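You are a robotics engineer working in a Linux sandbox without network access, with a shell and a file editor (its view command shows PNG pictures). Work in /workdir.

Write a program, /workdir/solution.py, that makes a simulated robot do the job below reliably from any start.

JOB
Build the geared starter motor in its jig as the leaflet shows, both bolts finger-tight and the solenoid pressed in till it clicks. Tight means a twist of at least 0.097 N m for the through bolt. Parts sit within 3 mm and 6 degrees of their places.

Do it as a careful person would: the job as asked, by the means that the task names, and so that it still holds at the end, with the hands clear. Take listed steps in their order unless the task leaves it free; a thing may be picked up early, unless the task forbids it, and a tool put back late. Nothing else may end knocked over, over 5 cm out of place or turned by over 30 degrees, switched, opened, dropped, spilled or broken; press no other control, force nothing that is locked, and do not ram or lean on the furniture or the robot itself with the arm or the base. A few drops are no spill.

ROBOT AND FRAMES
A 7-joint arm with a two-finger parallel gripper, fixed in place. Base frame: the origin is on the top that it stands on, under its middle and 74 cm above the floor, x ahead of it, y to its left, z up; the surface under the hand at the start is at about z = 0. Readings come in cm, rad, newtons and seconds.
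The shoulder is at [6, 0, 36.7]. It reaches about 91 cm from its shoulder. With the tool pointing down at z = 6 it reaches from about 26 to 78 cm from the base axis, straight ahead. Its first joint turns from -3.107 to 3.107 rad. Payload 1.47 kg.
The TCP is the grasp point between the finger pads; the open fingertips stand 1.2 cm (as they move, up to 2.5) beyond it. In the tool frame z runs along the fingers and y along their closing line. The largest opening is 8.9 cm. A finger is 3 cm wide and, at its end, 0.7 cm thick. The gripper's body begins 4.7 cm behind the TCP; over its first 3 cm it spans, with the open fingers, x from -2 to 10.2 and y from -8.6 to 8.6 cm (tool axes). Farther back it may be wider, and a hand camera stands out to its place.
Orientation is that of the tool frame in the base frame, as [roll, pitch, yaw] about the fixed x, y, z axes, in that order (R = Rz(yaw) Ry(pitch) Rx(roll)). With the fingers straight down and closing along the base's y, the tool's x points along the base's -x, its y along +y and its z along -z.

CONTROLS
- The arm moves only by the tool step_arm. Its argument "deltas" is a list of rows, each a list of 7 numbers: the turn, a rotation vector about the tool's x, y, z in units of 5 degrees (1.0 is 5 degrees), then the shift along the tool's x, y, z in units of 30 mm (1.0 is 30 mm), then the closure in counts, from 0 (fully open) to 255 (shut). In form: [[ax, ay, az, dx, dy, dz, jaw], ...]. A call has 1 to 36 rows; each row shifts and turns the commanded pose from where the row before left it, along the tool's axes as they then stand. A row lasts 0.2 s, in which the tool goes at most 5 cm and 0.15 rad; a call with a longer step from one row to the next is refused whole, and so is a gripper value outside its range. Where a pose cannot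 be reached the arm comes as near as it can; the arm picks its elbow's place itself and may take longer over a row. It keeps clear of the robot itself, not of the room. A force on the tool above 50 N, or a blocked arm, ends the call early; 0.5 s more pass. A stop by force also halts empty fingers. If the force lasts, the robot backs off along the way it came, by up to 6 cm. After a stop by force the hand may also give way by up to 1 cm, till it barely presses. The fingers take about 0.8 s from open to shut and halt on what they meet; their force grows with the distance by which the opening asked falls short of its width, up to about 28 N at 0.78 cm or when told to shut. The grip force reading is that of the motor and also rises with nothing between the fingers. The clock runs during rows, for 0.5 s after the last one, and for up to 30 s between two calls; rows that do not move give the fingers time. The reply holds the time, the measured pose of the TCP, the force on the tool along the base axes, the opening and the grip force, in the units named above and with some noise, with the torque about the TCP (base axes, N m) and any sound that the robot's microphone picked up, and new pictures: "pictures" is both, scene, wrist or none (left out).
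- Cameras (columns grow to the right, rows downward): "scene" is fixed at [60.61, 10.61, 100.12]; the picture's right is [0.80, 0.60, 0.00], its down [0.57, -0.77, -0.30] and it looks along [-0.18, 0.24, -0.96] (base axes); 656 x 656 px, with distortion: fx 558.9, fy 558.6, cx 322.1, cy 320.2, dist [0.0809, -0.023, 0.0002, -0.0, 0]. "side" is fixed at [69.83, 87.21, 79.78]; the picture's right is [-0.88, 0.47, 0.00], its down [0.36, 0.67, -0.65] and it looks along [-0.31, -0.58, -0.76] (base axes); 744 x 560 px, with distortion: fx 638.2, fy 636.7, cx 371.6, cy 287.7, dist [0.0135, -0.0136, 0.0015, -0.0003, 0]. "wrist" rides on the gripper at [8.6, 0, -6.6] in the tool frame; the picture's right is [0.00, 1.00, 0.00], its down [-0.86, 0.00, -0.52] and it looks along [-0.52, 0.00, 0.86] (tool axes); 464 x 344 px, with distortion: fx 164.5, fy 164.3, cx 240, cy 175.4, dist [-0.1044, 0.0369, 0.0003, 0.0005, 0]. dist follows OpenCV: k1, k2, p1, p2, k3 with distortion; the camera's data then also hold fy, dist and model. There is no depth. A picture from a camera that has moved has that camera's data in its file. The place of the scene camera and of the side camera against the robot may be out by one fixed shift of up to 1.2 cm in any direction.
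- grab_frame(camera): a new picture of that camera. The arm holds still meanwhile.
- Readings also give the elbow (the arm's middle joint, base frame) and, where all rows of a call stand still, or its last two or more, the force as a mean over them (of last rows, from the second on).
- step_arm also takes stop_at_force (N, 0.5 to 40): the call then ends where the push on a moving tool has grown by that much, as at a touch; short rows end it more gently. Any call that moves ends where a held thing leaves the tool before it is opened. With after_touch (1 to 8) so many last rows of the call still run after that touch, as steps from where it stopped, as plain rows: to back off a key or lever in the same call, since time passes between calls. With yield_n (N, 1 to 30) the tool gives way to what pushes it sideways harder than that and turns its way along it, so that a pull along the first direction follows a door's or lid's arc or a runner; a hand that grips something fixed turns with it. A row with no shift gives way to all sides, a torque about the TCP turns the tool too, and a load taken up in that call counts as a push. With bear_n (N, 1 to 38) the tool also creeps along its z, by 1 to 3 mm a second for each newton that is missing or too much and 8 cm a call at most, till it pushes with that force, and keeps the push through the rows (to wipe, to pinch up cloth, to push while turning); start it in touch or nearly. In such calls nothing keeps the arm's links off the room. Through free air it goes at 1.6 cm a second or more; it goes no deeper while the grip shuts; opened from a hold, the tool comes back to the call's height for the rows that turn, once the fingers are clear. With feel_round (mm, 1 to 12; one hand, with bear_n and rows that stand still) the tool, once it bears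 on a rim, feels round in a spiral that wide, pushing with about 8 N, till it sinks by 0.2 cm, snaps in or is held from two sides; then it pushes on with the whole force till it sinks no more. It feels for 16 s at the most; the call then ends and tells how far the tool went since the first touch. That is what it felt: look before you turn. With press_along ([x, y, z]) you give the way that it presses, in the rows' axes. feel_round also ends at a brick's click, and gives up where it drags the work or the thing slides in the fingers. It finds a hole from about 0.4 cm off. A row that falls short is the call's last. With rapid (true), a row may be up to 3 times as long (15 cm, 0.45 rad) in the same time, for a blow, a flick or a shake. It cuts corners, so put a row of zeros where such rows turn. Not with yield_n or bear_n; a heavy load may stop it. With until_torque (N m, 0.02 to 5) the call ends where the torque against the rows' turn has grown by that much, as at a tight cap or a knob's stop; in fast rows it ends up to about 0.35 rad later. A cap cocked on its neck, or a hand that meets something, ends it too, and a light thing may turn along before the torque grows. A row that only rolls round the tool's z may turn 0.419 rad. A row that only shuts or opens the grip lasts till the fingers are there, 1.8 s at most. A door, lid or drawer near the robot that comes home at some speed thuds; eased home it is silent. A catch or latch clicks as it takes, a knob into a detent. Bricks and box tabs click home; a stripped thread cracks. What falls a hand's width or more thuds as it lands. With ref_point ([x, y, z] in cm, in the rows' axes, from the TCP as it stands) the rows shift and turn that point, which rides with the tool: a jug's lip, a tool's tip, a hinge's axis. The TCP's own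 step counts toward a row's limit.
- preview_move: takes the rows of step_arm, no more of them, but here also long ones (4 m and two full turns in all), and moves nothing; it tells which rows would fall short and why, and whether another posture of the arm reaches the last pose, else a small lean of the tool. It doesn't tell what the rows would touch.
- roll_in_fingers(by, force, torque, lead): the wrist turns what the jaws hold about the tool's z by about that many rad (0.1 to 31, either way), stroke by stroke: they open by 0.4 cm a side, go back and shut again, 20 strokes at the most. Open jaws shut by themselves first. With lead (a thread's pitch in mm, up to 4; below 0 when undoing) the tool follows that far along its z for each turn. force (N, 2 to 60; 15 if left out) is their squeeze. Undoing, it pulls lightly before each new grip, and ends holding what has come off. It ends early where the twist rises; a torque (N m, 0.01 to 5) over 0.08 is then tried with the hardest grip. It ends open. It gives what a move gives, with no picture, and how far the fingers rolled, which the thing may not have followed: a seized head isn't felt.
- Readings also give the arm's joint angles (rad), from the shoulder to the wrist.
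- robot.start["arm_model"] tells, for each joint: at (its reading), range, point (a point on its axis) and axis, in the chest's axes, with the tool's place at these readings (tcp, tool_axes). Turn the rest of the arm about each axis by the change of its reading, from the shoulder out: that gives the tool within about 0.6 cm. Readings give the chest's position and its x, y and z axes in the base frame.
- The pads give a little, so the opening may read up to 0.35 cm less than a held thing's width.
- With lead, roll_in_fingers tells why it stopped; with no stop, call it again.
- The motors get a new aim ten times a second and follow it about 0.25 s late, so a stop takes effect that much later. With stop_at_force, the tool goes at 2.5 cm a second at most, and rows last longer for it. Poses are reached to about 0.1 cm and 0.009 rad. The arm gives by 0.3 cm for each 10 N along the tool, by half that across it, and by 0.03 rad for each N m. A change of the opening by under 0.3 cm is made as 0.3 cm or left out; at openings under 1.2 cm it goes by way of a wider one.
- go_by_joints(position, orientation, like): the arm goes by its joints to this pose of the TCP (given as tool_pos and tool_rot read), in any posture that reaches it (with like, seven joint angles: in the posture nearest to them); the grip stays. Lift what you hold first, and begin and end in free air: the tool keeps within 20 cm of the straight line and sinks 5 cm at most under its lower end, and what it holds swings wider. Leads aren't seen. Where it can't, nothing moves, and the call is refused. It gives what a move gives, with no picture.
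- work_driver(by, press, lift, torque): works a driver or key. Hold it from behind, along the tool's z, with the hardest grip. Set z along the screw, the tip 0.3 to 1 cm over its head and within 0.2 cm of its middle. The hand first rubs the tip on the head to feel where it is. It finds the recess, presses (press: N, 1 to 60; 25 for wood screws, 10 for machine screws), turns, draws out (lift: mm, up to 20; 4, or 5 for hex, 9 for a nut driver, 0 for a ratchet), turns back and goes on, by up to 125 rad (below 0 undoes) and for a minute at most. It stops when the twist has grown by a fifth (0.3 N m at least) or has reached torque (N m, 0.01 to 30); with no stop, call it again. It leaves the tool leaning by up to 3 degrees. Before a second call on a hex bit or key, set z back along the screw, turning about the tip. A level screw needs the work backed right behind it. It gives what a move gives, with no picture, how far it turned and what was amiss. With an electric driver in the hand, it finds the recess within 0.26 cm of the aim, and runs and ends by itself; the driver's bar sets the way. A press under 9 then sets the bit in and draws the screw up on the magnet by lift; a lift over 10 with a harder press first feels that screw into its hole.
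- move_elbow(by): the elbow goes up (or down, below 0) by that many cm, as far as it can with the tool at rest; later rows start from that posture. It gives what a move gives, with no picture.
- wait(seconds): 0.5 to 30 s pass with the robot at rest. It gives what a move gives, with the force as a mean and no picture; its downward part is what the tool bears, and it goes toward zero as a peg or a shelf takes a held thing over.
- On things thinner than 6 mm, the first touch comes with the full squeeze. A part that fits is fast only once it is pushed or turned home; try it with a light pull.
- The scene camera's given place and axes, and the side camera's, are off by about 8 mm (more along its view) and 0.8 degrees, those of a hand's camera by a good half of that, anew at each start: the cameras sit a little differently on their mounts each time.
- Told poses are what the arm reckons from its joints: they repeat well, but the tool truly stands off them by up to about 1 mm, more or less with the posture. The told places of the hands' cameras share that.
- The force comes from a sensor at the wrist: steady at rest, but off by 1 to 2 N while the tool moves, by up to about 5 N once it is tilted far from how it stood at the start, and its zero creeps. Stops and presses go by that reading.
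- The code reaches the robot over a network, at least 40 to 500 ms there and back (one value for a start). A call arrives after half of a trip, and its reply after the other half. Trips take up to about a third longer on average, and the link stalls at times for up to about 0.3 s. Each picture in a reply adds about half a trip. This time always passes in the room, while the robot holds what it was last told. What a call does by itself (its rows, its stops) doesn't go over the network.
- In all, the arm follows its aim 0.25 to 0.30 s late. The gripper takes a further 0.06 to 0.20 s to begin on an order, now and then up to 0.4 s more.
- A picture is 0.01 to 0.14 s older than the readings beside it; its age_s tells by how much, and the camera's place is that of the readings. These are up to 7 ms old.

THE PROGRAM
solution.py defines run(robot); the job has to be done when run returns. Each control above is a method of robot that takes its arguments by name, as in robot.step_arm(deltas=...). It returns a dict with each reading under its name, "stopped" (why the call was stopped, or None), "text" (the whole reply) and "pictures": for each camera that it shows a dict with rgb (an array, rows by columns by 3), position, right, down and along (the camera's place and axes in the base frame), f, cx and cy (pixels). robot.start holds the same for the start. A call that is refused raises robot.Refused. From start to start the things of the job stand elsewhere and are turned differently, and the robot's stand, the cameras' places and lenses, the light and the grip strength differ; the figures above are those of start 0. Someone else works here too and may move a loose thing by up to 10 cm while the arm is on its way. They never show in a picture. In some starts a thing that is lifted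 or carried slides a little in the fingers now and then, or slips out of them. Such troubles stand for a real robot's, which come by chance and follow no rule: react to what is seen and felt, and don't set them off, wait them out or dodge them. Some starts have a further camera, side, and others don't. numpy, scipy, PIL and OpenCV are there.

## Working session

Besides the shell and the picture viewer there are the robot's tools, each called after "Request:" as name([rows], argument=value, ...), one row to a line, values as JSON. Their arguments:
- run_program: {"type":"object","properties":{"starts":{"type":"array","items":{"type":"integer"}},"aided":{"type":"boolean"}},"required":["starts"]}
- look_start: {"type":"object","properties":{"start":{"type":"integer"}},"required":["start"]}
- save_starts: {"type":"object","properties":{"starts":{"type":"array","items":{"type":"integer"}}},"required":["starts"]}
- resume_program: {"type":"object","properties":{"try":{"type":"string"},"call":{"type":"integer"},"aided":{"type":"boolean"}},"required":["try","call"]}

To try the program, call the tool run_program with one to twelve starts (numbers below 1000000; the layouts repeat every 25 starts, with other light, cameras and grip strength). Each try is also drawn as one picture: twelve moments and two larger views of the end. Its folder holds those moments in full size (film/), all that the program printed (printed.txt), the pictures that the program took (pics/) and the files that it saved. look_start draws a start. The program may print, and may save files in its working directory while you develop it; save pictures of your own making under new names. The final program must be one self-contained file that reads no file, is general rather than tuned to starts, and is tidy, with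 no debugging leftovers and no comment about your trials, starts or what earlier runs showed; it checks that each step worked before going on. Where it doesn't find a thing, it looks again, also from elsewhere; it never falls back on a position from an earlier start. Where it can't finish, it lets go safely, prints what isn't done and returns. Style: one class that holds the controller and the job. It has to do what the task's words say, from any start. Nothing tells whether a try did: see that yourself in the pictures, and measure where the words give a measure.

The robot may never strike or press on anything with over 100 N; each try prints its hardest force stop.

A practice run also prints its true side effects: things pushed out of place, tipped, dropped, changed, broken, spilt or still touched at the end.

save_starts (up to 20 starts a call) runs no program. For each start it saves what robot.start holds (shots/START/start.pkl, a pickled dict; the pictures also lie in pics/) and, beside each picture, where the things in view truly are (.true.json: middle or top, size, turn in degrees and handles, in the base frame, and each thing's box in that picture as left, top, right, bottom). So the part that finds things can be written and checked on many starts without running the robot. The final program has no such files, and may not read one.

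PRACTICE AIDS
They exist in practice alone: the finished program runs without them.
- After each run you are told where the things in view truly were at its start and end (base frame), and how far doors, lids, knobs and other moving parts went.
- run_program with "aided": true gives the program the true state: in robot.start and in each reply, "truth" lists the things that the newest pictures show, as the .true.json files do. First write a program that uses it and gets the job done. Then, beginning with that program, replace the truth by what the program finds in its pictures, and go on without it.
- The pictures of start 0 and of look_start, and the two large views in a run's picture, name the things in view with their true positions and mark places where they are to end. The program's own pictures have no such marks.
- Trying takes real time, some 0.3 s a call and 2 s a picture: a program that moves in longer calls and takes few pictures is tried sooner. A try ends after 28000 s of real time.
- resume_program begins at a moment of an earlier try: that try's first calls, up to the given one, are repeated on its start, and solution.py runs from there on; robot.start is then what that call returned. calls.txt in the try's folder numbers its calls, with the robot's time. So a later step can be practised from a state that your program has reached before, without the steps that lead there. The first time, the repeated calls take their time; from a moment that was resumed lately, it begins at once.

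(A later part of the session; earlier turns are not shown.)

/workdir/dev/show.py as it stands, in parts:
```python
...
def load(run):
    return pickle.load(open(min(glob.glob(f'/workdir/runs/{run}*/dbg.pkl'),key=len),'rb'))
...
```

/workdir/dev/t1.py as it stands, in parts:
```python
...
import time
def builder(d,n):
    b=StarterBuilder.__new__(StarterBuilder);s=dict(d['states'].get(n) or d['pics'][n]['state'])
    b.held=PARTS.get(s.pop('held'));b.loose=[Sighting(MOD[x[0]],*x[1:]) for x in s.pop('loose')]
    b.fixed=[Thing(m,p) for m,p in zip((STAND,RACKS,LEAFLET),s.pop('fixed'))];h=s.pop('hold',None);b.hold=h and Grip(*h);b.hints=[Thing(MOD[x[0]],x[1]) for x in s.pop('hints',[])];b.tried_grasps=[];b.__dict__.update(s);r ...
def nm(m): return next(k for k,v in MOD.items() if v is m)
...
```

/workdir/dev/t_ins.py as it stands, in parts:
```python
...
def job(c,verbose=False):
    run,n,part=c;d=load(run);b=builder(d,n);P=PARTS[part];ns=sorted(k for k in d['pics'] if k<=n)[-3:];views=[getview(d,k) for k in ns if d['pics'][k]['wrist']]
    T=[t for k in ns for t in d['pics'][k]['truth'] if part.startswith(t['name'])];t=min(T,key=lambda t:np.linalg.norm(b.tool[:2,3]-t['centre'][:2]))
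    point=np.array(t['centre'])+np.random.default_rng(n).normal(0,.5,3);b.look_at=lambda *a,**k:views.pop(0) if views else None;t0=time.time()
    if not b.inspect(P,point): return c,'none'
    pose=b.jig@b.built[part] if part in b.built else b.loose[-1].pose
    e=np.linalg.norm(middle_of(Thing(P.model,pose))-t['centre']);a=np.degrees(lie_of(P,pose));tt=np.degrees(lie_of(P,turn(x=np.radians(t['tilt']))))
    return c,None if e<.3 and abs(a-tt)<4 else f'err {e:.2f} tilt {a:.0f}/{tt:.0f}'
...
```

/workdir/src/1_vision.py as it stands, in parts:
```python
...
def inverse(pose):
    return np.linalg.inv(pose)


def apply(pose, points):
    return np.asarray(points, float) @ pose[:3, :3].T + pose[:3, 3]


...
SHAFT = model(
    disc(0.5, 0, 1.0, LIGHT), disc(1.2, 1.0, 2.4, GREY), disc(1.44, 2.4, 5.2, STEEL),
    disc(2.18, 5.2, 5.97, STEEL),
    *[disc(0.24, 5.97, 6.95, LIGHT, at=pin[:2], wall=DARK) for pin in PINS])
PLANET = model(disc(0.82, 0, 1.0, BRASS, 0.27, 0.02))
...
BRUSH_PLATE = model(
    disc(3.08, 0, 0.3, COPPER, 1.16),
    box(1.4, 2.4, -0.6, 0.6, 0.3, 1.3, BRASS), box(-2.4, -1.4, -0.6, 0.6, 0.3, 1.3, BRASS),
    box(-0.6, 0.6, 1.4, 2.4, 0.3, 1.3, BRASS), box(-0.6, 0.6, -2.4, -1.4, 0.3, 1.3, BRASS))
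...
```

```bash
cd /workdir && sed -n 821,1200p src/2_job.py; cat dev/harness.py
```

```text
        self.jaw = jaw_for(grip.opening)
        self.travel(shift(*(max(top + 2, CARRY_HEIGHT) - low) * grip.way) @ grasp)

    def pick(self, part):
        """Takes up a part. Returns whether it is held so that it can go into the jig."""
        if abs(self.reply['joint angles'][2]) > 1.3:
            self.unwind()
        seen, grip, goes_in = self.choose(part)
        for _ in range(6):
            self.hover(seen, grip)
            above, before = self.look(), seen.pose
            self.confirm(above, part, seen)
            self.review(above, before)
            seen, grip, goes_in = self.choose(part)
            if apart(seen.pose, before) < 1.5:
                break
        self.hover(seen, grip)
        try:
            self.take(part, seen, grip, above)
        except Trouble:
            self.tried_grasps.append(seen.pose @ grip.tool)
            self.doubt(seen)
            raise
        way = seen.pose[:3, 2] if grip.usual and grip.way[2] > 0.8 else grip.way
        in_jig = apart(seen.pose, self.jig) < 6
        path = [shift(*up * way) @ self.aim for up in (0.2, 0.6, 1.2, max(6.0, (part.lead + 1) * in_jig))]
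        if not (self.follow(path, 2.5, stop_at_force=15) if in_jig else self.follow(path, 8.0)):
            raise Trouble(f'the {part.name} did not come up')
        return goes_in

    def take(self, part, seen, grip, above):
        """Goes down round a part, closes on it and finds how it sits in the fingers."""
        grasp = seen.pose @ grip.tool
        if not self.follow([grasp], 2.5, stop_at_force=5):
            if self.tool[2, 3] > grasp[2, 3] + 0.2:
                raise Trouble(f'the fingers met something beside the {part.name}')
            self.follow([raised(self.aim, 0.15)], 2.0)
        near, thing, others = self.look(), Thing(*seen[:2]), self.things(seen)
        keyed = bool(period_of(part)) or not grip.usual
        in_view = share_in_view(near, thing, others) > 0.25
        sigmas = [0.2, 0.2, 0.06, 0, 0, 0.1 * keyed]
        if in_view and self.stands_free(seen) and fit_pose([near], thing, others, sigmas).score < 0.4:
            raise Trouble(f'the {part.name} is not between the fingers')
        fit = fit_pose([above, near][:1 + in_view], thing, others, sigmas)
        self.grip(-1)
        view = self.look()
        if abs(self.opening - grip.width) > 0.35:
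            raise Trouble(f'the fingers did not close on the {part.name}')
        self.forget(seen)
        pose = self.tool @ squared(part, grip, inverse(self.tool) @ (fit if fit.score > 0.3 else seen).pose)
        fit = fit_pose([view], Thing(part.model, pose), others, [0.1, 0.1, 0.01, 0.01, 0.01, 0.008])
        self.held, self.hold, self.taken_from = part, grip, seen.pose
        self.in_hand = inverse(self.tool) @ (fit.pose if in_view and fit.score > 0.4 else pose)

    def holding(self):
        return self.held is not None and self.opening > self.hold.width - 0.45

    def check_grip(self):
        if not self.holding():
            raise Trouble(f'the {self.held.name} has slipped')

    def see_held(self, view):
        """Finds how the part sits in the fingers now."""
        self.check_grip()
        part, others, usual = self.held, self.things('held'), self.hold.usual
        if part.model is BOLT:
            return self.see_bolt_tip(view)
        keyed, thing = usual and bool(period_of(part)), Thing(part.model, self.tool @ self.in_hand)
        pinch = self.tool @ shift(*apply(self.in_hand, self.hold.pivot * UP))
        sigmas = [0.1, 0.1, 0.01, 0.01, 0.01, 0.01 * keyed] if usual else [0.1, 0.1, 0.05, 0.01, 0.02, 0]
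        fit = fit_pose([view], thing, others, sigmas, frame=pinch)
        slides = [pinch @ shift(x, 0, z) @ turn(y=angle) @ inverse(pinch)
                  for x in np.arange(-0.72, 0.73, 0.08) for z in np.arange(-0.4, 0.9, 0.08)
                  for angle in np.arange(-0.3, 0.31, 0.03)]
        slid = fit_pose([view], thing._replace(pose=edge_scan(view, thing, others, slides)), others,
                        [0.3, 0.1, 0.3, 0.01, 0.1, 0.1 * keyed], frame=pinch)
        before, after = (project(view, apply(pose, thing.model.points)) for pose in (fit.pose, slid.pose))
        if slid.score > fit.score + 0.1 and np.linalg.norm(after - before, axis=1).max() > 2:
            fit = slid
        if fit.score >= 0.4:
            self.in_hand = inverse(self.tool) @ fit.pose
        elif usual:
            raise Trouble(f'the {part.name} is not seen in the fingers')

    def see_bolt_tip(self, view):
        """A held bolt can only tilt straight towards the camera or away from it, which shows
        in nothing but where its colour ends."""
        pose, eye = self.tool @ self.in_hand, view.pose[:3, 3]
        head, tip = apply(pose, 12.1 * UP), pose[:3, 3]
        across = np.cross(unit(tip - head), unit(eye - tip)) @ self.tool[:3, 1]
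        if abs(across) < 0.2:
            return
        axis, angles = np.sign(across) * self.tool[:3, 1], np.arange(-0.35, 0.35, 0.002)
        tips = head + Rotation.from_rotvec(np.outer(angles, axis)).apply(tip - head)
        end = np.argmax(sample(view.maps[GOLD], project(view, tips)[None])[0] < 0.3)
        angle = angles[end] - 0.008
        if end and abs(angle) > 0.019:
            self.in_hand = inverse(self.tool) @ turn_about(head, angle * axis) @ pose

    # ---- putting in

    def line_up(self, part, seat):
        """Looks from over the seat. Gives the seat shifted into line with the pin or hole that
        the part meets first."""
        view = self.look()
        self.see_held(view)
        if self.hold.usual or share_in_view(view, Thing(JIG, self.jig), self.things('jig')) > 0.5:
            self.see_jig(view)
        entry = seat[:3, 3]
        if part.model is PLANET:
            entry = apply(self.see_carrier(view), entry)
        elif part.model is BOLT:
            cover = self.see_built(view, PARTS['end cover'])
            if cover.score > 0.5:
                entry = apply(cover.pose @ inverse(self.built['end cover']), entry + part.lead * UP)
        return self.jig @ shift(*(entry - seat[:3, 3])[:2]) @ seat

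    def tool_for(self, pose, up=0.0):
        """The tool's pose that has the held part so far over a pose."""
        return raised(pose, up) @ inverse(self.in_hand)

    def lower(self, entry, home, lead, end=-0.5, enough=0.15):
        """Lowers the held part till it bears. Where it is stopped before it is low enough, it
        looks whether it has slid and tries a little to each side. Returns the height left."""
        def gap():
            return (self.tool @ self.in_hand)[2, 3] - home[2, 3]

        way = [(entry, lead + 0.4), (entry, lead - 0.55), (home, lead - 0.8), (home, end)]
        probes, lowest, aside, centre = [], np.inf, np.zeros(3), np.zeros(3)
        while True:
            self.follow([shift(*aside) @ self.tool_for(pose, up) for pose, up in way if up < gap()],
                        1.1, stop_at_force=8)
            if gap() >= enough and len(probes) % 6 == 0 and self.held.model is not BOLT:
                with suppress(Trouble):
                    self.see_held(self.look())
            self.check_grip()
            if gap() < lowest - 0.35:
                probes, lowest, centre = list(PROBES), gap(), aside
            if gap() < enough or not probes:
                return gap()
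            aside = centre + probes.pop(0)
            start = self.tool_for(entry if gap() > lead - 0.55 else home, gap() + 0.3)
            self.follow([raised(self.aim, 0.3), shift(*aside) @ start], 2.0, stop_at_force=20)

    def let_go(self):
        """Opens the fingers a little and draws them up off the part."""
        thing = Thing(self.held.model, self.tool @ self.in_hand)
        self.grip(max(self.opening, 1.2) + 0.8)
        if not self.hold.usual:
            self.still(8)
        self.held, self.hints = None, [thing]
        low = apply(self.tool, fingertip(self.opening) * UP)[2] - 1.5 * abs(self.tool[2, 0])
        self.rise(max(points_of([thing])[:, 2].max() - low, 0) + 2.0)

    def place(self, part):
        for _ in range(4):
            goal = self.plan_place(part, self.hold, self.in_hand, self.things('held'))
            if goal is None:
                raise Trouble(f'the {part.name} cannot be put in as it is held')
            self.travel(self.tool_for(self.jig @ goal.pose, part.lead + 2.0))
            entry = self.line_up(part, goal.pose)
            over = self.tool_for(entry, part.lead + 0.6)
            if apart(over, self.tool) < 0.6 and np.linalg.norm(spin_of(inverse(over) @ self.tool)) < 0.06:
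                break
        self.follow([over], 4.0)
        if part.model is BOLT:
            # Once it is well into the cover it is let go in any case, as it would lift the cover.
            end, enough = max(goal.short, BOLT_SINKS), part.lead - 2.0
        else:
            end, enough = goal.short or -0.5, goal.short + 0.15
        left = self.lower(entry, self.jig @ goal.pose, part.lead, end, enough)
        if left > enough + (0.15 if self.hold.usual else 0.3):
            raise Trouble(f'the {part.name} does not go into its seat')
        self.let_go()
        self.built[part.name] = goal.pose
        self.check_seated(part, self.look() if self.hold.usual else None)
        self.hints = []

    def check_seated(self, part, view=None):
        """Strikes a part off those in the jig unless it is seen in its seat."""
        seat = self.built[part.name]
        if view is None:
            view = self.look_at(apply(self.jig @ seat, height_of(part.model) * UP), 0.0, 5.0) or self.look()
        with suppress(Trouble):
            self.see_jig(view)
        fit = self.see_built(view, part)
        if fit.score < 0.45 or not in_seat(part, seat, fit.pose):
            del self.built[part.name]
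            self.hints.append(Thing(part.model, self.jig @ seat))
            raise Trouble(f'the {part.name} does not sit in its place')

    def set_down(self, part):
        """Puts the held part on a free spot, upright if it can."""
        with suppress(Trouble):
            self.see_held(self.look())
        self.check_grip()
        things, goal = self.things('held'), None
        for tilt in (0.0, part.fallen.tilt):
            goal = goal or self.plan_rest(part, self.hold, self.in_hand, things, self.free_spots(things), tilt)
        if goal is None:
            raise Trouble(f'there is no room for the {part.name}')
        self.travel(self.tool_for(goal.pose, 7.0))
        if self.follow([self.tool_for(goal.pose, goal.short + 0.6)], 2.5, stop_at_force=5):
            self.follow([self.tool_for(goal.pose, goal.short or -0.4)], 0.5, stop_at_force=3)
        self.check_grip()
        self.let_go()

    def put_back(self, part):
        self.travel(self.tool_for(self.taken_from, 7.0))
        if self.lower(self.taken_from, self.taken_from, 6.0, enough=0.8) > 0.8:
            raise Trouble(f'the {part.name} does not go back')
        self.let_go()

    def recover(self):
        """Gets the hand empty and up after a step that did not work."""
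        part, ways = self.held, [self.put_back, self.set_down]
        for put_away in ways[::-1] if part and part.fallen.rights else ways:
            if self.holding():
                self.follow([raised(self.aim, 1.0)], 2.0)
                with suppress(Trouble):
                    put_away(part)
        if self.holding():
            self.follow([raised(self.aim, -self.tool[2, 3])], 2.5, stop_at_force=4)
            self.let_go()
        elif self.held:
            self.hints = [Thing(part.model, pose) for pose in (self.taken_from, self.jig @ self.seat_of(part))]
            self.held, self.knocked = None, apart(self.tool, self.jig) < 15
        if self.jaw == 255:
            self.grip(self.opening + 1.0)
        with suppress(Trouble):
            self.rise(max(1.0, 20 - self.tool[2, 3]))

    def advance(self, part):
        """Takes the next step towards having the part in the jig. Returns False if it is lost."""
        if self.missing(part) > 0:
            return self.search(part)
        last = PARTS[list(self.built)[-1]] if self.built else None
        knocked, self.knocked = self.knocked, False
        if knocked and last and not any(last.model is shape for shape in (SHAFT, PLANET, BOLT)):
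            self.check_seated(last)
        if self.pick(part):
            self.place(part)
        else:
            self.set_down(part)
        return True

    def put_in(self, parts):
        """Works on the first of the parts that is not in the jig, till all are."""
        steps = Counter()
        while todo := [part for part in parts if part.name not in self.built]:
            part = todo[0]
            if steps[part.name] > 14:
                raise Trouble(f'the {part.name} could not be put in')
            steps[part.name] += 1
            try:
                if not self.advance(part):
                    print(f'The {part.name} is not to be seen.')
                    steps[part.name] += 7
            except (Trouble, self.robot.Refused) as trouble:
                print(f'Trying again, as {trouble}.')
                self.recover()

    def persist(self, step, *arguments):
        """Takes a step, up to three times where it does not work."""
        for _ in range(2):
            try:
                return step(*arguments)
            except (Trouble, self.robot.Refused) as trouble:
                print(f'Trying again, as {trouble}.')
                self.recover()
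        return step(*arguments)

    # ---- fastening

    def reach_for(self, part, opening, height, yaws):
        """Brings the open fingers, pointing straight down, to a height on a part in the jig."""
        def over(pose, up):
            tools = [pointing_down(apply(pose, (height + up) * UP), yaw_of(pose) + yaw)
                     @ shift(z=-fingertip(opening)) for yaw in yaws]
            return min(tools, key=lambda tool: abs(polar(tool)[3]))

        self.jaw = jaw_for(opening)
        self.travel(over(self.jig @ self.built[part.name], 2.8))
        view = self.look()
        self.see_jig(view)
        fit = self.see_built(view, part)
        if fit.score < 0.35:
            raise Trouble(f'the {part.name} is not seen in its place')
        x, y, z = self.built[part.name][:3, 3]
        if fit.pose[2, 3] > z + 0.3:
            z = fit.pose[2, 3]
            self.built[part.name] = shift(x, y, min(z, part.seat))
        pose = self.jig @ shift(x, y, z) @ turn(z=yaw_of(fit.pose))
        self.travel(over(pose, 2.0))
        if not self.follow([over(pose, 0.0)], 2.5, stop_at_force=6):
            raise Trouble(f'the fingers met something at the {part.name}')

    def screw(self, bolt, angle):
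        """Turns a bolt in by an angle at the most. Returns the twist that stopped it, or 0."""
        self.persist(self.reach_for, bolt, bolt.width + 1.2, bolt.tips + 0.1, HEXAGON)
        turned, why = 0.0, None
        while turned < angle - 0.2 and not why:
            reply = self.note(self.robot.roll_in_fingers(
                by=min(angle - turned, 17.0), force=40 if angle < 7 else 15, torque=TIGHT_TORQUE,
                lead=PITCH_MM))
            turned, why = turned + max(reply['fingers rolled'], 0.5), reply['stopped']
        self.jaw = jaw_for(bolt.width + 1.2)
        self.rise(3.0)
        self.built[bolt.name] = raised(self.built[bolt.name], -ADVANCE * min(turned, self.turn_left(bolt)))
        about = re.search(r'about ([\d.]+) N m', why or '')
        return float(about[1]) if about else TIGHT_TORQUE * ('torque asked for' in (why or ''))

    def turn_left(self, bolt):
        return (self.built[bolt.name][2, 3] - bolt.seat + THREAD_LENGTH) / ADVANCE

    def tighten(self, bolt, tries):
        """Returns whether the bolt took the twist with its head down on the cover."""
        return any(self.screw(bolt, self.turn_left(bolt) + 2.5) >= LEAST_TORQUE and self.turn_left(bolt) < 6
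                   for _ in range(tries))

    def tighten_bolts(self):
        """Runs both bolts down before either is tight, as one alone would cock the cover, and
        goes over them a second time, as each shifts the load on the other."""
        self.screw(BOLTS[1], self.turn_left(BOLTS[1]) - 4.0)
        for bolt in BOLTS:
            if not self.tighten(bolt, 12):
                raise Trouble(f'{bolt.name} does not get tight')
        for bolt in BOLTS:
            self.tighten(bolt, 2)

    def press_home(self, part):
        """Presses on the solenoid with the fingertips, harder and harder, till it clicks."""
        if self.clicked:
            return
        self.reach_for(part, 1.3, height_of(part.model) + 0.4, SQUARE[1::2])
        start = self.aim
        self.follow([raised(start, -1.8)], 1.0, stop_at_force=5)
        for _ in range(14):
            if self.clicked or np.linalg.norm(self.reply['wrist_force']) > 43:
                break
            # The arm bends outward under the load, which each step takes back.
            back = (start - self.tool)[:2, 3] + GIVE * np.array(self.reply['wrist_force'][:2])
            self.follow([shift(*np.clip(0.8 * back, -0.15, 0.15), -0.18) @ self.aim], 1.5)
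        self.rise(start[2, 3] + 3.0 - self.aim[2, 3])
        if not self.clicked:
            raise Trouble(f'the {part.name} did not click')

    def build(self):
        *motor, solenoid = PARTS.values()
        if self.jig is None:
            self.find_jig()
            self.persist(self.calibrate_hand_camera)
        self.put_in(motor)
        self.tighten_bolts()
        self.tight, self.clicked = True, False
        self.put_in([solenoid])
        self.persist(self.press_home, solenoid)
        self.check_seated(solenoid, self.look())
        self.park()

    def work(self):
        """Does the job, or as much of it as can be done."""
        try:
            self.build()
            print('The starter motor is built.')
        except (Trouble, self.robot.Refused) as trouble:
            with suppress(Trouble, self.robot.Refused):
                self.recover()
                self.rise(10.0)
            left = [f'the {name} is not in its place' for name in PARTS if name not in self.built]
            left += ['the bolts are not tight'] * (not self.tight)
            left += ['the solenoid is not pressed in'] * (not (self.tight and self.clicked))
            print(f'Stopped, as {trouble}. Not done: {"; ".join(left)}.')


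def run(robot):
    StarterBuilder(robot).work()


# ================================================================== DEV HARNESS
import pickle, traceback, functools, os, time
np.set_printoptions(precision=3, suppress=True, linewidth=220)
_SKIP = ('t', 'tool_pos', 'tool_rot', 'wrist_force', 'torque', 'grip_width', 'gripper_force', 'joint angles', 'elbow', 'chest position', 'chest axes', 'taken', 'mean force')
_G = dict(n=0, truth=None, b=None, views=[], pic=0)
def _p6(T):
    l = swing(UP, T[:3, 2]); return np.r_[T[:3, 3], np.degrees(l[:2]), np.degrees(yaw_of(turn(*-l) @ T))].round(2)
class _Log:
    def __init__(s, r): s.r = r; s.start = r.start; s.Refused = r.Refused
    def __getattr__(s, name):
        f = getattr(s.r, name)
        def g(**k):
            try: o = f(**k)
            except s.Refused as e:
                print('   REFUSED', name, e); _G['n'] += 1; raise
            _G['n'] += 1
            if o.get('pictures'): _G['pic'] = _G['n']
            if o.get('truth') and o.get('pictures'): _G['truth'] = o['truth']
            a = {x: (len(y) if x == 'deltas' else np.round(y, 2).tolist() if isinstance(y, (list, float)) else y) for x, y in k.items() if x not in ('like', 'position', 'orientation')}
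            ex = [l for l in o['text'].split('\n') if l.split(':')[0] not in _SKIP and not l.startswith('joints allow')]
            if 'tool_pos' in o:
                print(f"  #{_G['n']} t{o['t']} {name[:4]}", *[f'{x[:4]}={y}' for x, y in a.items()], 'p', o['tool_pos'], 'F', o['wrist_force'], 'Tz', o['torque'][2], 'w', o['grip_width'], o['gripper_force'], 'e', round(o['elbow'][2]), *[o['joint angles']] * ('short by' in o['text']), *[x.split(': the force on the tool changed by')[0] for x in ex])
            else: print(f"  #{_G['n']}", name, a, *ex)
            return o
        return g
def _wrapf(name, after):
    f = globals()[name]
    @functools.wraps(f)
    def g(*a, **k):
        r = f(*a, **k); after(r, *a, **k); return r
    globals()[name] = g
def _wrapm(name, after=None, before=None):
    f = getattr(StarterBuilder, name, None)
    if f is None: return
    def g(s, *a, **k):
        if before: before(s, *a, **k)
        try: r = f(s, *a, **k)
        except Trouble as e:
            if not getattr(e, 'told', 0): print('!! TROUBLE in', name, _G['n'], ':', e); e.told = 1
            raise
        if after: after(s, r, *a, **k)
        return r
    setattr(StarterBuilder, name, g)
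def _mname(m):
    return next((p.name.rstrip(' 123') for p in PARTS.values() if p.model is m), 'jig' if m is JIG else 'through bolt' if m is BOLT_HEAD else '?')
def _fit_after(r, views, thing, others, sigmas, *a, **k):
    if views[0].focal[0] > 300 or _G.get('quiet'): return
    n = _mname(thing.model); tr = ''
    c = apply(r.pose, (0, 0, thing.model.points[:, 2].max() / 2))
    T = [t for t in (_G['truth'] or []) if t['name'] == n]
    if T:
        t = min(T, key=lambda t: np.linalg.norm(c - t['centre'])); tr = f"truth {t['centre']} foot {t['foot_top_z'][0]} yaw {t['yaw']} tilt {t['tilt']}"
    print(f"    fit {n} {r.score:.2f}", _p6(r.pose), 'd', (r.pose[:3, 3] - thing.pose[:3, 3]).round(2), tr)
    _G['views'].append((_G['pic'], n, r.pose, r.score))
_wrapf('fit_pose', _fit_after)
_wrapf('calibrate', lambda r, *a: print('CAL mount', r[0][:3, 3], Rotation.from_matrix(r[0][:3, :3]).as_rotvec(), 'jig', _p6(r[1]), 'err', round(r[2], 3)))
_PICS = {}
def _state(s):
    d = {k: (v.copy() if isinstance(v, (dict, set, list)) else v) for k, v in s.__dict__.items() if k not in ('robot', 'reply', 'fixed', 'held', 'loose', 'hints', 'hold', 'first_pictures')}
    d['hold'] = s.hold and tuple(s.hold); d['hints'] = [(_mname(x.model), x.pose) for x in s.hints]
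    d['loose'] = [(_mname(x.model), *x[1:]) for x in s.loose]
    d['fixed'] = [t.pose for t in s.fixed]; d['held'] = s.held and s.held.name
    return d
def _keep(s, v, *a, **k):
    _PICS[_G['n']] = dict(pose=v.pose, focal=v.focal, centre=v.centre, dist=v.dist, png=cv2.imencode('.png', v.image.astype(np.uint8))[1], wrist=bool(v.hand), state=_state(s), truth=_G['truth'])
_wrapm('look', _keep); _wrapm('overview', _keep)
_STATES = {}
def _mark(tag):
    def f(s, part=None, *a, **k):
        print(f"== {tag} {part.name if part else ''} after call {_G['n']}"); _STATES[_G['n']] = _state(s)
    return f
for _n in ('pick', 'place', 'recover', 'screw', 'press_home', 'set_down', 'put_back', 'search'): _wrapm(_n, before=_mark(_n))
_wrapm('see_held', lambda s, r, *a, **k: print('    in hand', _p6(turn(x=np.pi) @ s.in_hand)))
_wrapm('plan_grasp', lambda s, r, p, seen: print('    grasp' if r[0].usual and r[1] else '!! GRASP', _G['n'], 'u' * r[0].usual, 'lean', round(np.degrees(np.arccos(-(seen.pose @ r[0].tool)[2, 2].clip(-1, 1))) * np.sign((seen.pose @ r[0].tool)[2, 0])), 'w', r[0].width, 'in', r[1], round(_p6(turn(x=np.pi) @ inverse(r[0].tool))[4])))
def _loose(s, r, *a, **k):
    now = [(_mname(x.model), *_p6(x.pose).round(1).tolist(), round(x.score, 2)) for x in s.loose]; old = _G.get('loose', []); _G['loose'] = now
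    df = lambda A, B: [a for a in A if not any(a[0] == b[0] and abs(a[1] - b[1]) + abs(a[2] - b[2]) < 3 for b in B)]
    if df(now, old) or df(old, now): print('LOOSE +', df(now, old), '-', df(old, now))
def _loose0(s, *a, **k): _G['loose'] = [(_mname(x.model), *_p6(x.pose).round(1).tolist(), round(x.score, 2)) for x in s.loose]
def _quiet(name):
    f = getattr(StarterBuilder, name)
    def g(s, *a, **k):
        q = _G.get('quiet', 0); _G['quiet'] = 1
        if not q: _loose0(s)
        try: return f(s, *a, **k)
        finally:
            _G['quiet'] = q
            if not q and name != 'inspect': _loose(s, None)
    setattr(StarterBuilder, name, g)
_quiet('inspect'); _quiet('survey'); _quiet('review'); _quiet('calibrate_hand_camera')
def _inspected(s, r, part, point):
    T = [t for t in _G['truth'] or [] if part.name.startswith(t['name'])]
    t = min(T, key=lambda t: np.linalg.norm(point - t['centre'])) if T else None
    x = s.loose[-1] if r and part.name not in s.built else None
    if x: _G['views'].append((_G['pic'], _mname(x.model), x.pose, 1))
    print('!! INSPECT', _G['n'], *(('at', apply(inverse(s.jig), middle_of(x)).round(1), 'tilt', round(np.degrees(tilt_of(x.pose))), 'err', t and (middle_of(x) - t['centre']).round(1), t and t['tilt']) if x else (r, apply(inverse(s.jig), point).round(), t and (apply(inverse(s.jig), t['centre']).round(1), t['tilt']))))
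_wrapm('inspect', _inspected)
def _true_in_hand(s, *a, **k):
    if not s.held: return
    c = middle_of(Thing(s.held.model, s.tool @ s.in_hand)); T = [t for t in _G['truth'] or [] if s.held.name.startswith(t['name'])]
    if T:
        t = min(T, key=lambda t: np.linalg.norm(c - t['centre'])); d = (t['centre'] - c) @ s.tool[:3, :3]
        e = round(np.degrees(tilt_of(s.tool @ s.in_hand)))
        if np.linalg.norm(d) > .22 or min(abs(t['tilt'] - e), abs(180 - t['tilt'] - e)) > 1: print('!! SLID', s.held.name, 'call', _G['n'], d.round(2), 'tilt', t['tilt'], e)
_wrapm('see_held', before=_true_in_hand)
_wrapm('lower', lambda s, r, e, h, *a, **k: print('    GAP', round(r, 2), 'off', ((s.tool @ s.in_hand)[:2, 3] - h[:2, 3]).round(2)))
_wrapm('see_built', lambda s, r, v, p, *a, **k: print('    SEEN', p.name, _p6(r.pose), round(r.score, 2)))
_wrapm('see_carrier', lambda s, r, *a, **k: print('    carrier', round(np.degrees(yaw_of(r)), 1), [t['yaw'] for t in _G['truth'] or [] if t['name'] == 'drive shaft']))
def _restore(b, d):
    d = dict(d); b.held = PARTS.get(d.pop('held')); b.loose = [Sighting(next(p.model for p in PARTS.values() if p.name.startswith(x[0])), *x[1:]) for x in d.pop('loose')]; [d.pop(k, 0) for k in ('tool', 'opening', 'aim', 'free_moves')]
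    h = d.pop('hold', None); b.hold = h and Grip(*h); b.hints = [Thing(next(p.model for p in PARTS.values() if p.name.startswith(x[0])), x[1]) for x in d.pop('hints', [])]; b.first_pictures = {'scene': None}
    b.fixed = [Thing(m, p) for m, p in zip((STAND, RACKS, LEAFLET), d.pop('fixed'))]; b.__dict__.update(d)
def _main(b): b.work()
def run(robot):
    b = StarterBuilder(_Log(robot)); _G['b'] = b; t0 = time.process_time()
    try: _main(b)
    except Exception: print('!! CRASH', *[l for l in traceback.format_exc().split('\n') if '^^' not in l and '~~' not in l][-8:], sep='\n')
    finally:
        pickle.dump(dict(pics=_PICS, fits=_G['views'], states=_STATES), open('dbg.pkl', 'wb'))
    print('END cpu', round(time.process_time() - t0)); print(' ' * 3000)
```

```bash
cd /workdir/dev && export OMP_NUM_THREADS=1 OPENBLAS_NUM_THREADS=1 && sed -i "s/^def builder(d,n):/def builder(d,n,pic=False):/; s/s=dict(d\['states'\].get(n) or d\['pics'\]\[n\]\['state'\])/s=dict((not pic and d['states'].get(n)) or d['pics'][n]['state'])/" t1.py && sed -i 's/b=builder(d,n);P=PARTS\[part\]/b=builder(d,max(k for k in d["pics"] if k<=n),True);P=PARTS[part]/' t_ins.py && head -20 show.py && time timeout 560 python3 t_ins.py
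```

```text
# show.py RUN call [call ...]  (env Z zoom, C cols, O=0 no overlay, CROP=x0,y0,x1,y1) -> dev/a.png
import os
from t_scene import *
exec(open('/workdir/src/2_job.py').read())
def load(run):
    return pickle.load(open(min(glob.glob(f'/workdir/runs/{run}*/dbg.pkl'),key=len),'rb'))
def getview(d,n):
    p=d['pics'][n];im=cv2.imdecode(p['png'],1).astype(np.float32);s=p['state']
    hand=[Thing(Model(hand_prisms(s['opening']),None,None),s['tool'])] if p['wrist'] else []
    return View(p['pose'],p['focal'],p['centre'],p['dist'],im,colour_maps(im),hand)
MOD={p.name.rstrip(' 123'):p.model for p in PARTS.values()};MOD['jig']=JIG
if __name__=='__main__':
    ims=[];Z=float(os.environ.get('Z',1.3))
    for a in sys.argv[1:]:
        if a.startswith('0') or a.startswith('r'): run=a.lstrip('r');d=load(run);continue
        n=int(a);v=getview(d,n)
        th=[Thing(MOD[m],p) for k,m,p,s in d['fits'] if k==n and m in MOD and s>.25] if os.environ.get('O','1')=='1' else []
        im=draw(v,th,Z)
        if 'CROP' in os.environ:
            x0,y0,x1,y1=[int(float(x)*Z) for x in os.environ['CROP'].split(',')];im=np.ascontiguousarray(im[y0:y1,x0:x1])
92
(('021_start6', 426, 'brush plate'), 'err 3.53 tilt 180/0')
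(('021_start9', 109, 'planet gear 1'), 'err 3.24 tilt 90/0')
(('021_start9', 204, 'planet gear 3'), 'err 2.71 tilt 57/0')
(('021_start9', 216, 'planet gear 3'), 'err 2.43 tilt 54/0')
(('021_start9', 227, 'planet gear 3'), 'err 3.10 tilt 90/0')
(('021_start9', 240, 'planet gear 3'), 'err 2.27 tilt 54/0')
(('022_start0', 122, 'planet gear 2'), 'err 0.20 tilt 90/0')
(('022_start20', 40, 'drive shaft'), 'none')
(('022_start21', 76, 'planet gear 2'), 'err 0.12 tilt 82/0')
(('022_start22', 323, 'through bolt 1'), 'err 1.14 tilt 8/8')
(('022_start23', 351, 'brush plate'), 'none')
(('022_start24', 305, 'through bolt 2'), 'err 1.39 tilt 7/10')
real	5m36.001s
user	10m43.522s
sys	0m2.440s
```

```bash
cd /workdir/dev && export OMP_NUM_THREADS=1 OPENBLAS_NUM_THREADS=1 && for c in 022_start0:122 022_start21:76 021_start9:109; do echo == $c; grep "INSPECT ${c#*:} " ../runs/${c%:*}/printed.txt; python3 t_ins.py $c; done; for c in 021_start6:426 021_start9:204 021_start9:216 022_start20:40 022_start22:323 022_start23:351 022_start24:305; do echo $c $(grep "INSPECT ${c#*:} " ../runs/${c%:*}/printed.txt); done
```

```text
== 022_start0:122
!! INSPECT 122 at [-2.4  8.7  0.3] tilt 85 err [-0.3  0.2 -0.2] 0
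[16.4  31.38  0.41] 3 -> [16.4  31.38  0.41] 3 0.0 0.35
[16.32 31.46  0.65] 173 -> [16.32 31.46  0.65] 173 0.0 0.31
[16.24 31.5   0.49] 83 -> [16.24 31.5   0.49] 83 0.0 0.32
[16.24 31.5   0.49] 97 -> [16.24 31.5   0.49] 97 0.0 0.32
[16.32 31.46  0.81] 147 -> [16.52 31.42  0.62] 158 0.72 0.34
[16.4  31.46  0.41] 0 -> [16.4  31.46  0.41] 0 0.0 0.41
[16.4  31.66  0.41] 90 -> [16.4  31.66  0.41] 90 0.0 0.35
[16.4  31.66  0.41] 90 -> [16.4  31.66  0.41] 90 0.0 0.35
[16.4  31.46  0.41] 90 -> [16.4  31.46  0.41] 90 0.0 0.35
[16.4  31.46  0.41] 90 -> [16.4  31.46  0.41] 90 0.0 0.35
[16.4  31.46  0.41] 90 -> [16.44 31.51  0.51] 90 0.8 0.34
[16.4  31.46  0.41] 90 -> [16.46 31.45  0.52] 90 0.69 0.34
[16.2  31.26  0.41] 90 -> [16.2  31.26  0.41] 90 0.0 0.34
[16.2  31.26  0.41] 90 -> [16.2  31.26  0.41] 90 0.0 0.34
[16.92 31.09  1.3 ] 0 -> [16.9  31.05  1.66] 7 0.6 0.36
[16.74 31.83  1.3 ] 0 -> [16.74 31.83  1.3 ] 0 0.0 0.36
[16.19 31.46  1.3 ] 0 -> [16.3  31.51  1.57] 18 0.52 0.36
(('022_start0', 122, 'planet gear 2'), 'err 0.20 tilt 90/0')
== 022_start21:76
!! INSPECT 76 at [3.7 0.7 6.4] tilt 0 err [-4.7 -1.4 -1.1] 0
[47.15 26.1   7.51] 82 -> [47.17 25.89  7.55] 82 0.7 0.31
[47.15 26.1   7.51] 98 -> [47.14 25.91  7.53] 98 0.67 0.31
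[47.23 25.94  7.31] 11 -> [47.23 25.94  7.31] 11 0.0 0.37
[47.23 25.86  7.39] 156 -> [47.25 25.78  7.61] 152 0.44 0.36
[47.23 25.98  7.11] 83 -> [47.23 25.98  7.11] 83 0.0 0.34
[47.31 25.78  7.39] 0 -> [47.31 25.78  7.39] 0 0.0 0.42
[47.31 25.78  7.19] 90 -> [47.31 25.78  7.19] 90 0.0 0.42
[47.31 25.78  7.19] 90 -> [47.31 25.78  7.19] 90 0.0 0.42
[47.31 25.98  7.19] 90 -> [47.31 25.98  7.19] 90 0.0 0.42
[47.31 25.98  7.19] 90 -> [47.31 25.98  7.19] 90 0.0 0.42
[47.11 25.78  7.19] 90 -> [47.11 25.78  7.19] 90 0.0 0.41
[47.11 25.78  7.19] 90 -> [47.11 25.78  7.19] 90 0.0 0.41
[47.31 25.78  7.19] 90 -> [47.31 25.78  7.19] 90 0.0 0.39
[47.31 25.78  7.19] 90 -> [47.31 25.78  7.19] 90 0.0 0.39
[47.12 25.73  7.51] 0 -> [47.12 25.73  7.51] 0 0.0 0.36
[47.12 25.91  7.51] 0 -> [47.12 25.91  7.51] 0 0.0 0.36
[47.12 25.73  7.51] 0 -> [47.12 25.73  7.51] 0 0.0 0.36
[47.12 25.73  7.51] 0 -> [47.12 25.73  7.51] 0 0.0 0.36
[47.12 25.91  7.51] 0 -> [47.12 25.91  7.51] 0 0.0 0.36
[47.12 25.73  7.51] 0 -> [47.12 25.73  7.51] 0 0.0 0.36
(('022_start21', 76, 'planet gear 2'), 'err 0.12 tilt 82/0')
== 021_start9:109
!! INSPECT 109 at [-2.4 -5.4  3.7] tilt 55 err [ 0.3 -0.6  2.3] 0
[30.52 31.52  3.16] 127 -> [30.3  31.75  3.37] 129 0.9 0.33
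[30.68 31.48  3.6 ] 60 -> [30.47 31.63  3.71] 58 1.0 0.33
[30.52 31.56  3.2 ] 56 -> [30.36 31.72  3.25] 60 0.69 0.33
[30.44 31.48  3.36] 126 -> [30.47 31.76  3.45] 133 0.88 0.33
[30.52 31.56  3.2 ] 123 -> [30.31 31.67  3.29] 126 0.77 0.33
[30.52 31.56  3.2 ] 0 -> [30.53 31.49  3.15] 0 0.75 0.24
[30.52 31.56  3.8 ] 90 -> [30.48 31.68  3.93] 90 0.59 0.28
[30.52 31.56  3.8 ] 90 -> [30.48 31.68  3.93] 90 0.59 0.28
[30.52 31.56  3.2 ] 90 -> [30.51 31.77  3.3 ] 90 0.81 0.27
[30.52 31.56  3.2 ] 90 -> [30.5  31.76  3.31] 90 0.81 0.27
[30.32 31.56  3.4 ] 90 -> [30.41 31.58  3.4 ] 90 0.65 0.26
[30.32 31.56  3.4 ] 90 -> [30.39 31.59  3.41] 90 0.56 0.26
[30.52 31.76  4.4 ] 90 -> [30.71 31.9   4.47] 90 1.0 0.25
[30.52 31.76  4.4 ] 90 -> [30.64 32.    4.33] 90 0.8 0.25
(('021_start9', 109, 'planet gear 1'), 'err 3.24 tilt 90/0')
021_start6:426 !! INSPECT 426 at [ 3.7 -16.6 0.6] tilt 180 err [-1.4 3.2 -0. ] 0
021_start9:204 !! INSPECT 204 at [-2.5 -5.3 3.6] tilt 56 err [ 0.2 -0.6 2.3] 0
021_start9:216 !! INSPECT 216 at [-2.4 -5.4 3.6] tilt 54 err [ 0.3 -0.6 2.3] 0
022_start20:40 !! INSPECT 40 at [-5.3 14.8 1.5] tilt 75 err [ 0.1 -0. -0.2] 75
022_start22:323 !! INSPECT 323 at [ 4. 0. 11.5] tilt 2 err [ 0.3 -0.5 0.1] 8
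022_start23:351 !! INSPECT 351 at [-12.7 -3.9 0.6] tilt 179 err [-12.5 8. -0. ] 0
022_start24:305 !! INSPECT 305 at [ 4.7 0.1 10.4] tilt 6 err [-0.1 -0. 0. ] 7
```

```bash
cd /workdir/dev && export OMP_NUM_THREADS=1 OPENBLAS_NUM_THREADS=1 && cat > x.py <<'E'
from t1 import *
np.set_printoptions(precision=2,suppress=True)
for run,n in (('022_start0',122),('022_start21',76),('021_start9',109),('022_start20',40),('022_start23',351),('021_start6',426)):
    d=load(run);ns=sorted(k for k in d['pics'] if k<=n)[-3:];b=builder(d,ns[-1],True)
    print(run,ns,list(b.built),[(nm(s.model),apply(inverse(b.jig),s.pose[:3,3]).round(1)) for s in b.loose if s.model in (PLANET,) or s.model is BRUSH_PLATE or s.model is SHAFT] if 0 else [(nm(s.model),apply(inverse(b.jig),s.pose[:3,3]).round(1)) for s in b.loose if any(s.model is m for m in (PLANET,BRUSH_PLATE,SHAFT))])
    print('   truth',[(t['name'],apply(inverse(b.jig),t['centre']).round(1),t['tilt']) for t in d['pics'][ns[-1]]['truth'] if t['name'] in('planet gear','brush plate','drive shaft')])
E
python3 x.py
```

```text
022_start0 [117, 119, 122] ['drive shaft', 'planet gear 1'] [('brush plate', array([  4.4, -17.1,  -0. ])), ('planet gear', array([-2.6,  8.4, -0. ]))]
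   truth [('drive shaft', array([-0. , -0. ,  4.5]), 0), ('planet gear', array([-2.7,  8.4,  0.5]), 0), ('planet gear', array([ 1.1, -0.6,  7.5]), 0), ('planet gear', array([-30. , -25. ,   0.5]), 0), ('brush plate', array([  4.5, -17.2,   0.7]), 0)]
022_start21 [72, 74, 76] ['drive shaft', 'planet gear 1'] [('planet gear', array([ -6.8, -12.5,  -0. ])), ('brush plate', array([  6. , -14.2,  -0. ]))]
   truth [('drive shaft', array([ 0.1, -0.1,  4.5]), 0), ('planet gear', array([3.8, 0.7, 6.5]), 0), ('planet gear', array([-1. , -0.8,  7.5]), 0), ('planet gear', array([ -6.7, -12.6,   0.5]), 0), ('brush plate', array([  6.1, -14.2,   0.7]), 0)]
021_start9 [105, 107, 109] ['drive shaft'] [('planet gear', array([-10.8,   8.5,   0. ])), ('planet gear', array([9.3, 3.6, 0. ])), ('brush plate', array([-27.6,  -8. ,   0. ]))]
   truth [('drive shaft', array([-0. , -0. ,  4.5]), 0), ('planet gear', array([9.3, 3.6, 0.5]), 0), ('planet gear', array([-10.9,   8.5,   0.5]), 0), ('planet gear', array([-1.8, -5.1,  1.3]), 0), ('brush plate', array([-27.7,  -8. ,   0.7]), 0)]
022_start20 [32, 35, 40] [] [('brush plate', array([  2.2, -20.2,   0. ])), ('planet gear', array([-16.1, -21.9,   0. ])), ('planet gear', array([-23.4, -15.8,   0. ])), ('planet gear', array([10.3,  7.1,  0. ]))]
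   truth [('drive shaft', array([-5.2, 14.9,  1.7]), 75), ('planet gear', array([10.2,  7.1,  0.5]), 0), ('planet gear', array([-23.4, -15.9,   0.5]), 0), ('planet gear', array([-16.1, -22. ,   0.5]), 0), ('brush plate', array([  2.3, -20.3,   0.7]), 0)]
022_start23 [347, 349, 351] ['drive shaft', 'planet gear 1', 'planet gear 2', 'planet gear 3', 'ring gear', 'gear shield', 'armature', 'field casing'] []
   truth [('brush plate', array([-20.7, -16.4,   0.7]), 0)]
021_start6 [421, 423, 426] ['drive shaft', 'planet gear 1', 'planet gear 2', 'planet gear 3', 'ring gear', 'gear shield', 'armature', 'field casing'] []
   truth [('brush plate', array([  0.5, -18.1,   0.6]), 0)]
```

```bash
cd /workdir/dev && export OMP_NUM_THREADS=1 OPENBLAS_NUM_THREADS=1 && for c in 022_start20:40 022_start22:323 022_start24:305 022_start23:351; do echo == $c; python3 t_ins.py $c; done; Z=1 C=3 python3 show.py 022_start20 32 35 40 022_start23 347 349 351
```

```text
== 022_start20:40
[ 39.55 -25.69   2.4 ] 67 -> [ 39.53 -25.8    2.1 ] 65 0.41 0.64
[ 39.43 -25.65   2.4 ] 91 -> [ 39.45 -25.71   2.18] 86 0.39 0.63
[ 41.27 -26.09   2.56] 111 -> [ 41.4  -26.14   2.75] 113 0.24 0.62
[ 40.75 -26.97   2.88] 126 -> [ 40.62 -27.17   2.7 ] 126 0.22 0.62
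[ 40.31 -27.13   1.92] 94 -> [ 40.28 -27.28   1.99] 91 0.24 0.59
(('022_start20', 40, 'drive shaft'), 'none')
== 022_start22:323
[43.47 -0.76 10.32] 4 -> [43.56 -0.87 10.37] 8 0.89 0.31
[43.43 -1.04 11.64] 176 -> [43.67 -1.09 11.73] 175 0.55 0.26
[43.99 -1.92 10.28] 154 -> [44.16 -2.06  9.78] 151 0.44 0.26
[44.11 -3.24 10.2 ] 39 -> [44.24 -3.21 10.05] 40 0.4 0.22
[44.11 -2.4  12.96] 57 -> [44.16 -2.31 12.73] 60 0.24 0.21
[43.72 -2.   11.98] 0 -> [43.85 -1.54 11.99] 4 0.53 0.36
[44.45 -1.63 11.98] 0 -> [44.22 -1.92 12.09] 3 0.45 0.36
[43.9  -1.45 11.98] 0 -> [43.88 -1.47 11.56] 2 0.68 0.36
[42.93 -3.42 14.89] 0 -> [42.96 -3.38 14.76] 2 0.34 0.36
[43.48 -0.12 14.89] 0 -> [43.34 -0.38 14.64] 3 0.39 0.36
[42.56  0.06 14.89] 0 -> [42.73  0.12 14.96] 1 0.2 0.36
[43.72 -2.   11.98] 0 -> [43.85 -1.53 12.04] 4 0.51 0.36
[44.45 -1.63 11.98] 0 -> [44.22 -1.92 12.11] 3 0.46 0.36
[43.9  -1.45 11.98] 0 -> [43.88 -1.46 11.6 ] 2 0.66 0.36
(('022_start22', 323, 'through bolt 1'), 'err 1.14 tilt 8/8')
== 022_start24:305
[41.12 25.11 10.67] 7 -> [41.34 24.86 10.41] 7 0.79 0.53
[41.04 25.27 10.67] 171 -> [41.29 24.86 10.84] 173 0.71 0.43
[43.48 22.67 11.79] 138 -> [43.65 22.57 11.49] 137 0.39 0.38
[38.2  26.75 11.83] 35 -> [38.36 26.71 12.05] 35 0.35 0.36
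[39.76 27.87 11.47] 149 -> [39.82 27.89 11.54] 147 0.25 0.41
[41.55 27.42 10.54] 7 -> [41.55 27.36 10.81] 6 0.2 0.36
[41.36 25.4  10.54] 7 -> [41.43 25.59 10.61] 4 0.35 0.36
[42.83 24.3  10.54] 7 -> [42.8  24.28 10.65] 6 0.3 0.36
(('022_start24', 305, 'through bolt 2'), 'err 1.39 tilt 7/10')
== 022_start23:351
[ 47.32 -47.91   6.42] 115 -> [ 47.02 -47.68   6.25] 125 0.29 0.29
[ 41.4  -48.59  10.46] 45 -> [ 41.34 -48.72  10.57] 45 0.34 0.27
[ 47.08 -49.27   6.22] 144 -> [ 47.1  -49.22   6.02] 147 0.36 0.25
[ 46.2  -48.19   7.06] 88 -> [ 46.19 -48.23   7.01] 91 0.32 0.28
[ 42.28 -48.91   9.94] 166 -> [ 42.33 -48.93   9.85] 166 0.25 0.28
[ 40.39 -53.9    0.65] 0 -> [ 40.39 -53.9    0.65] 0 0.0 0.36
[ 41.12 -49.5    0.65] 0 -> [ 41.12 -49.5    0.65] 0 0.0 0.36
[ 43.5  -52.8    0.65] 0 -> [ 43.53 -52.72   0.64] 0 0.02 0.36
(('022_start23', 351, 'brush plate'), 'none')
```

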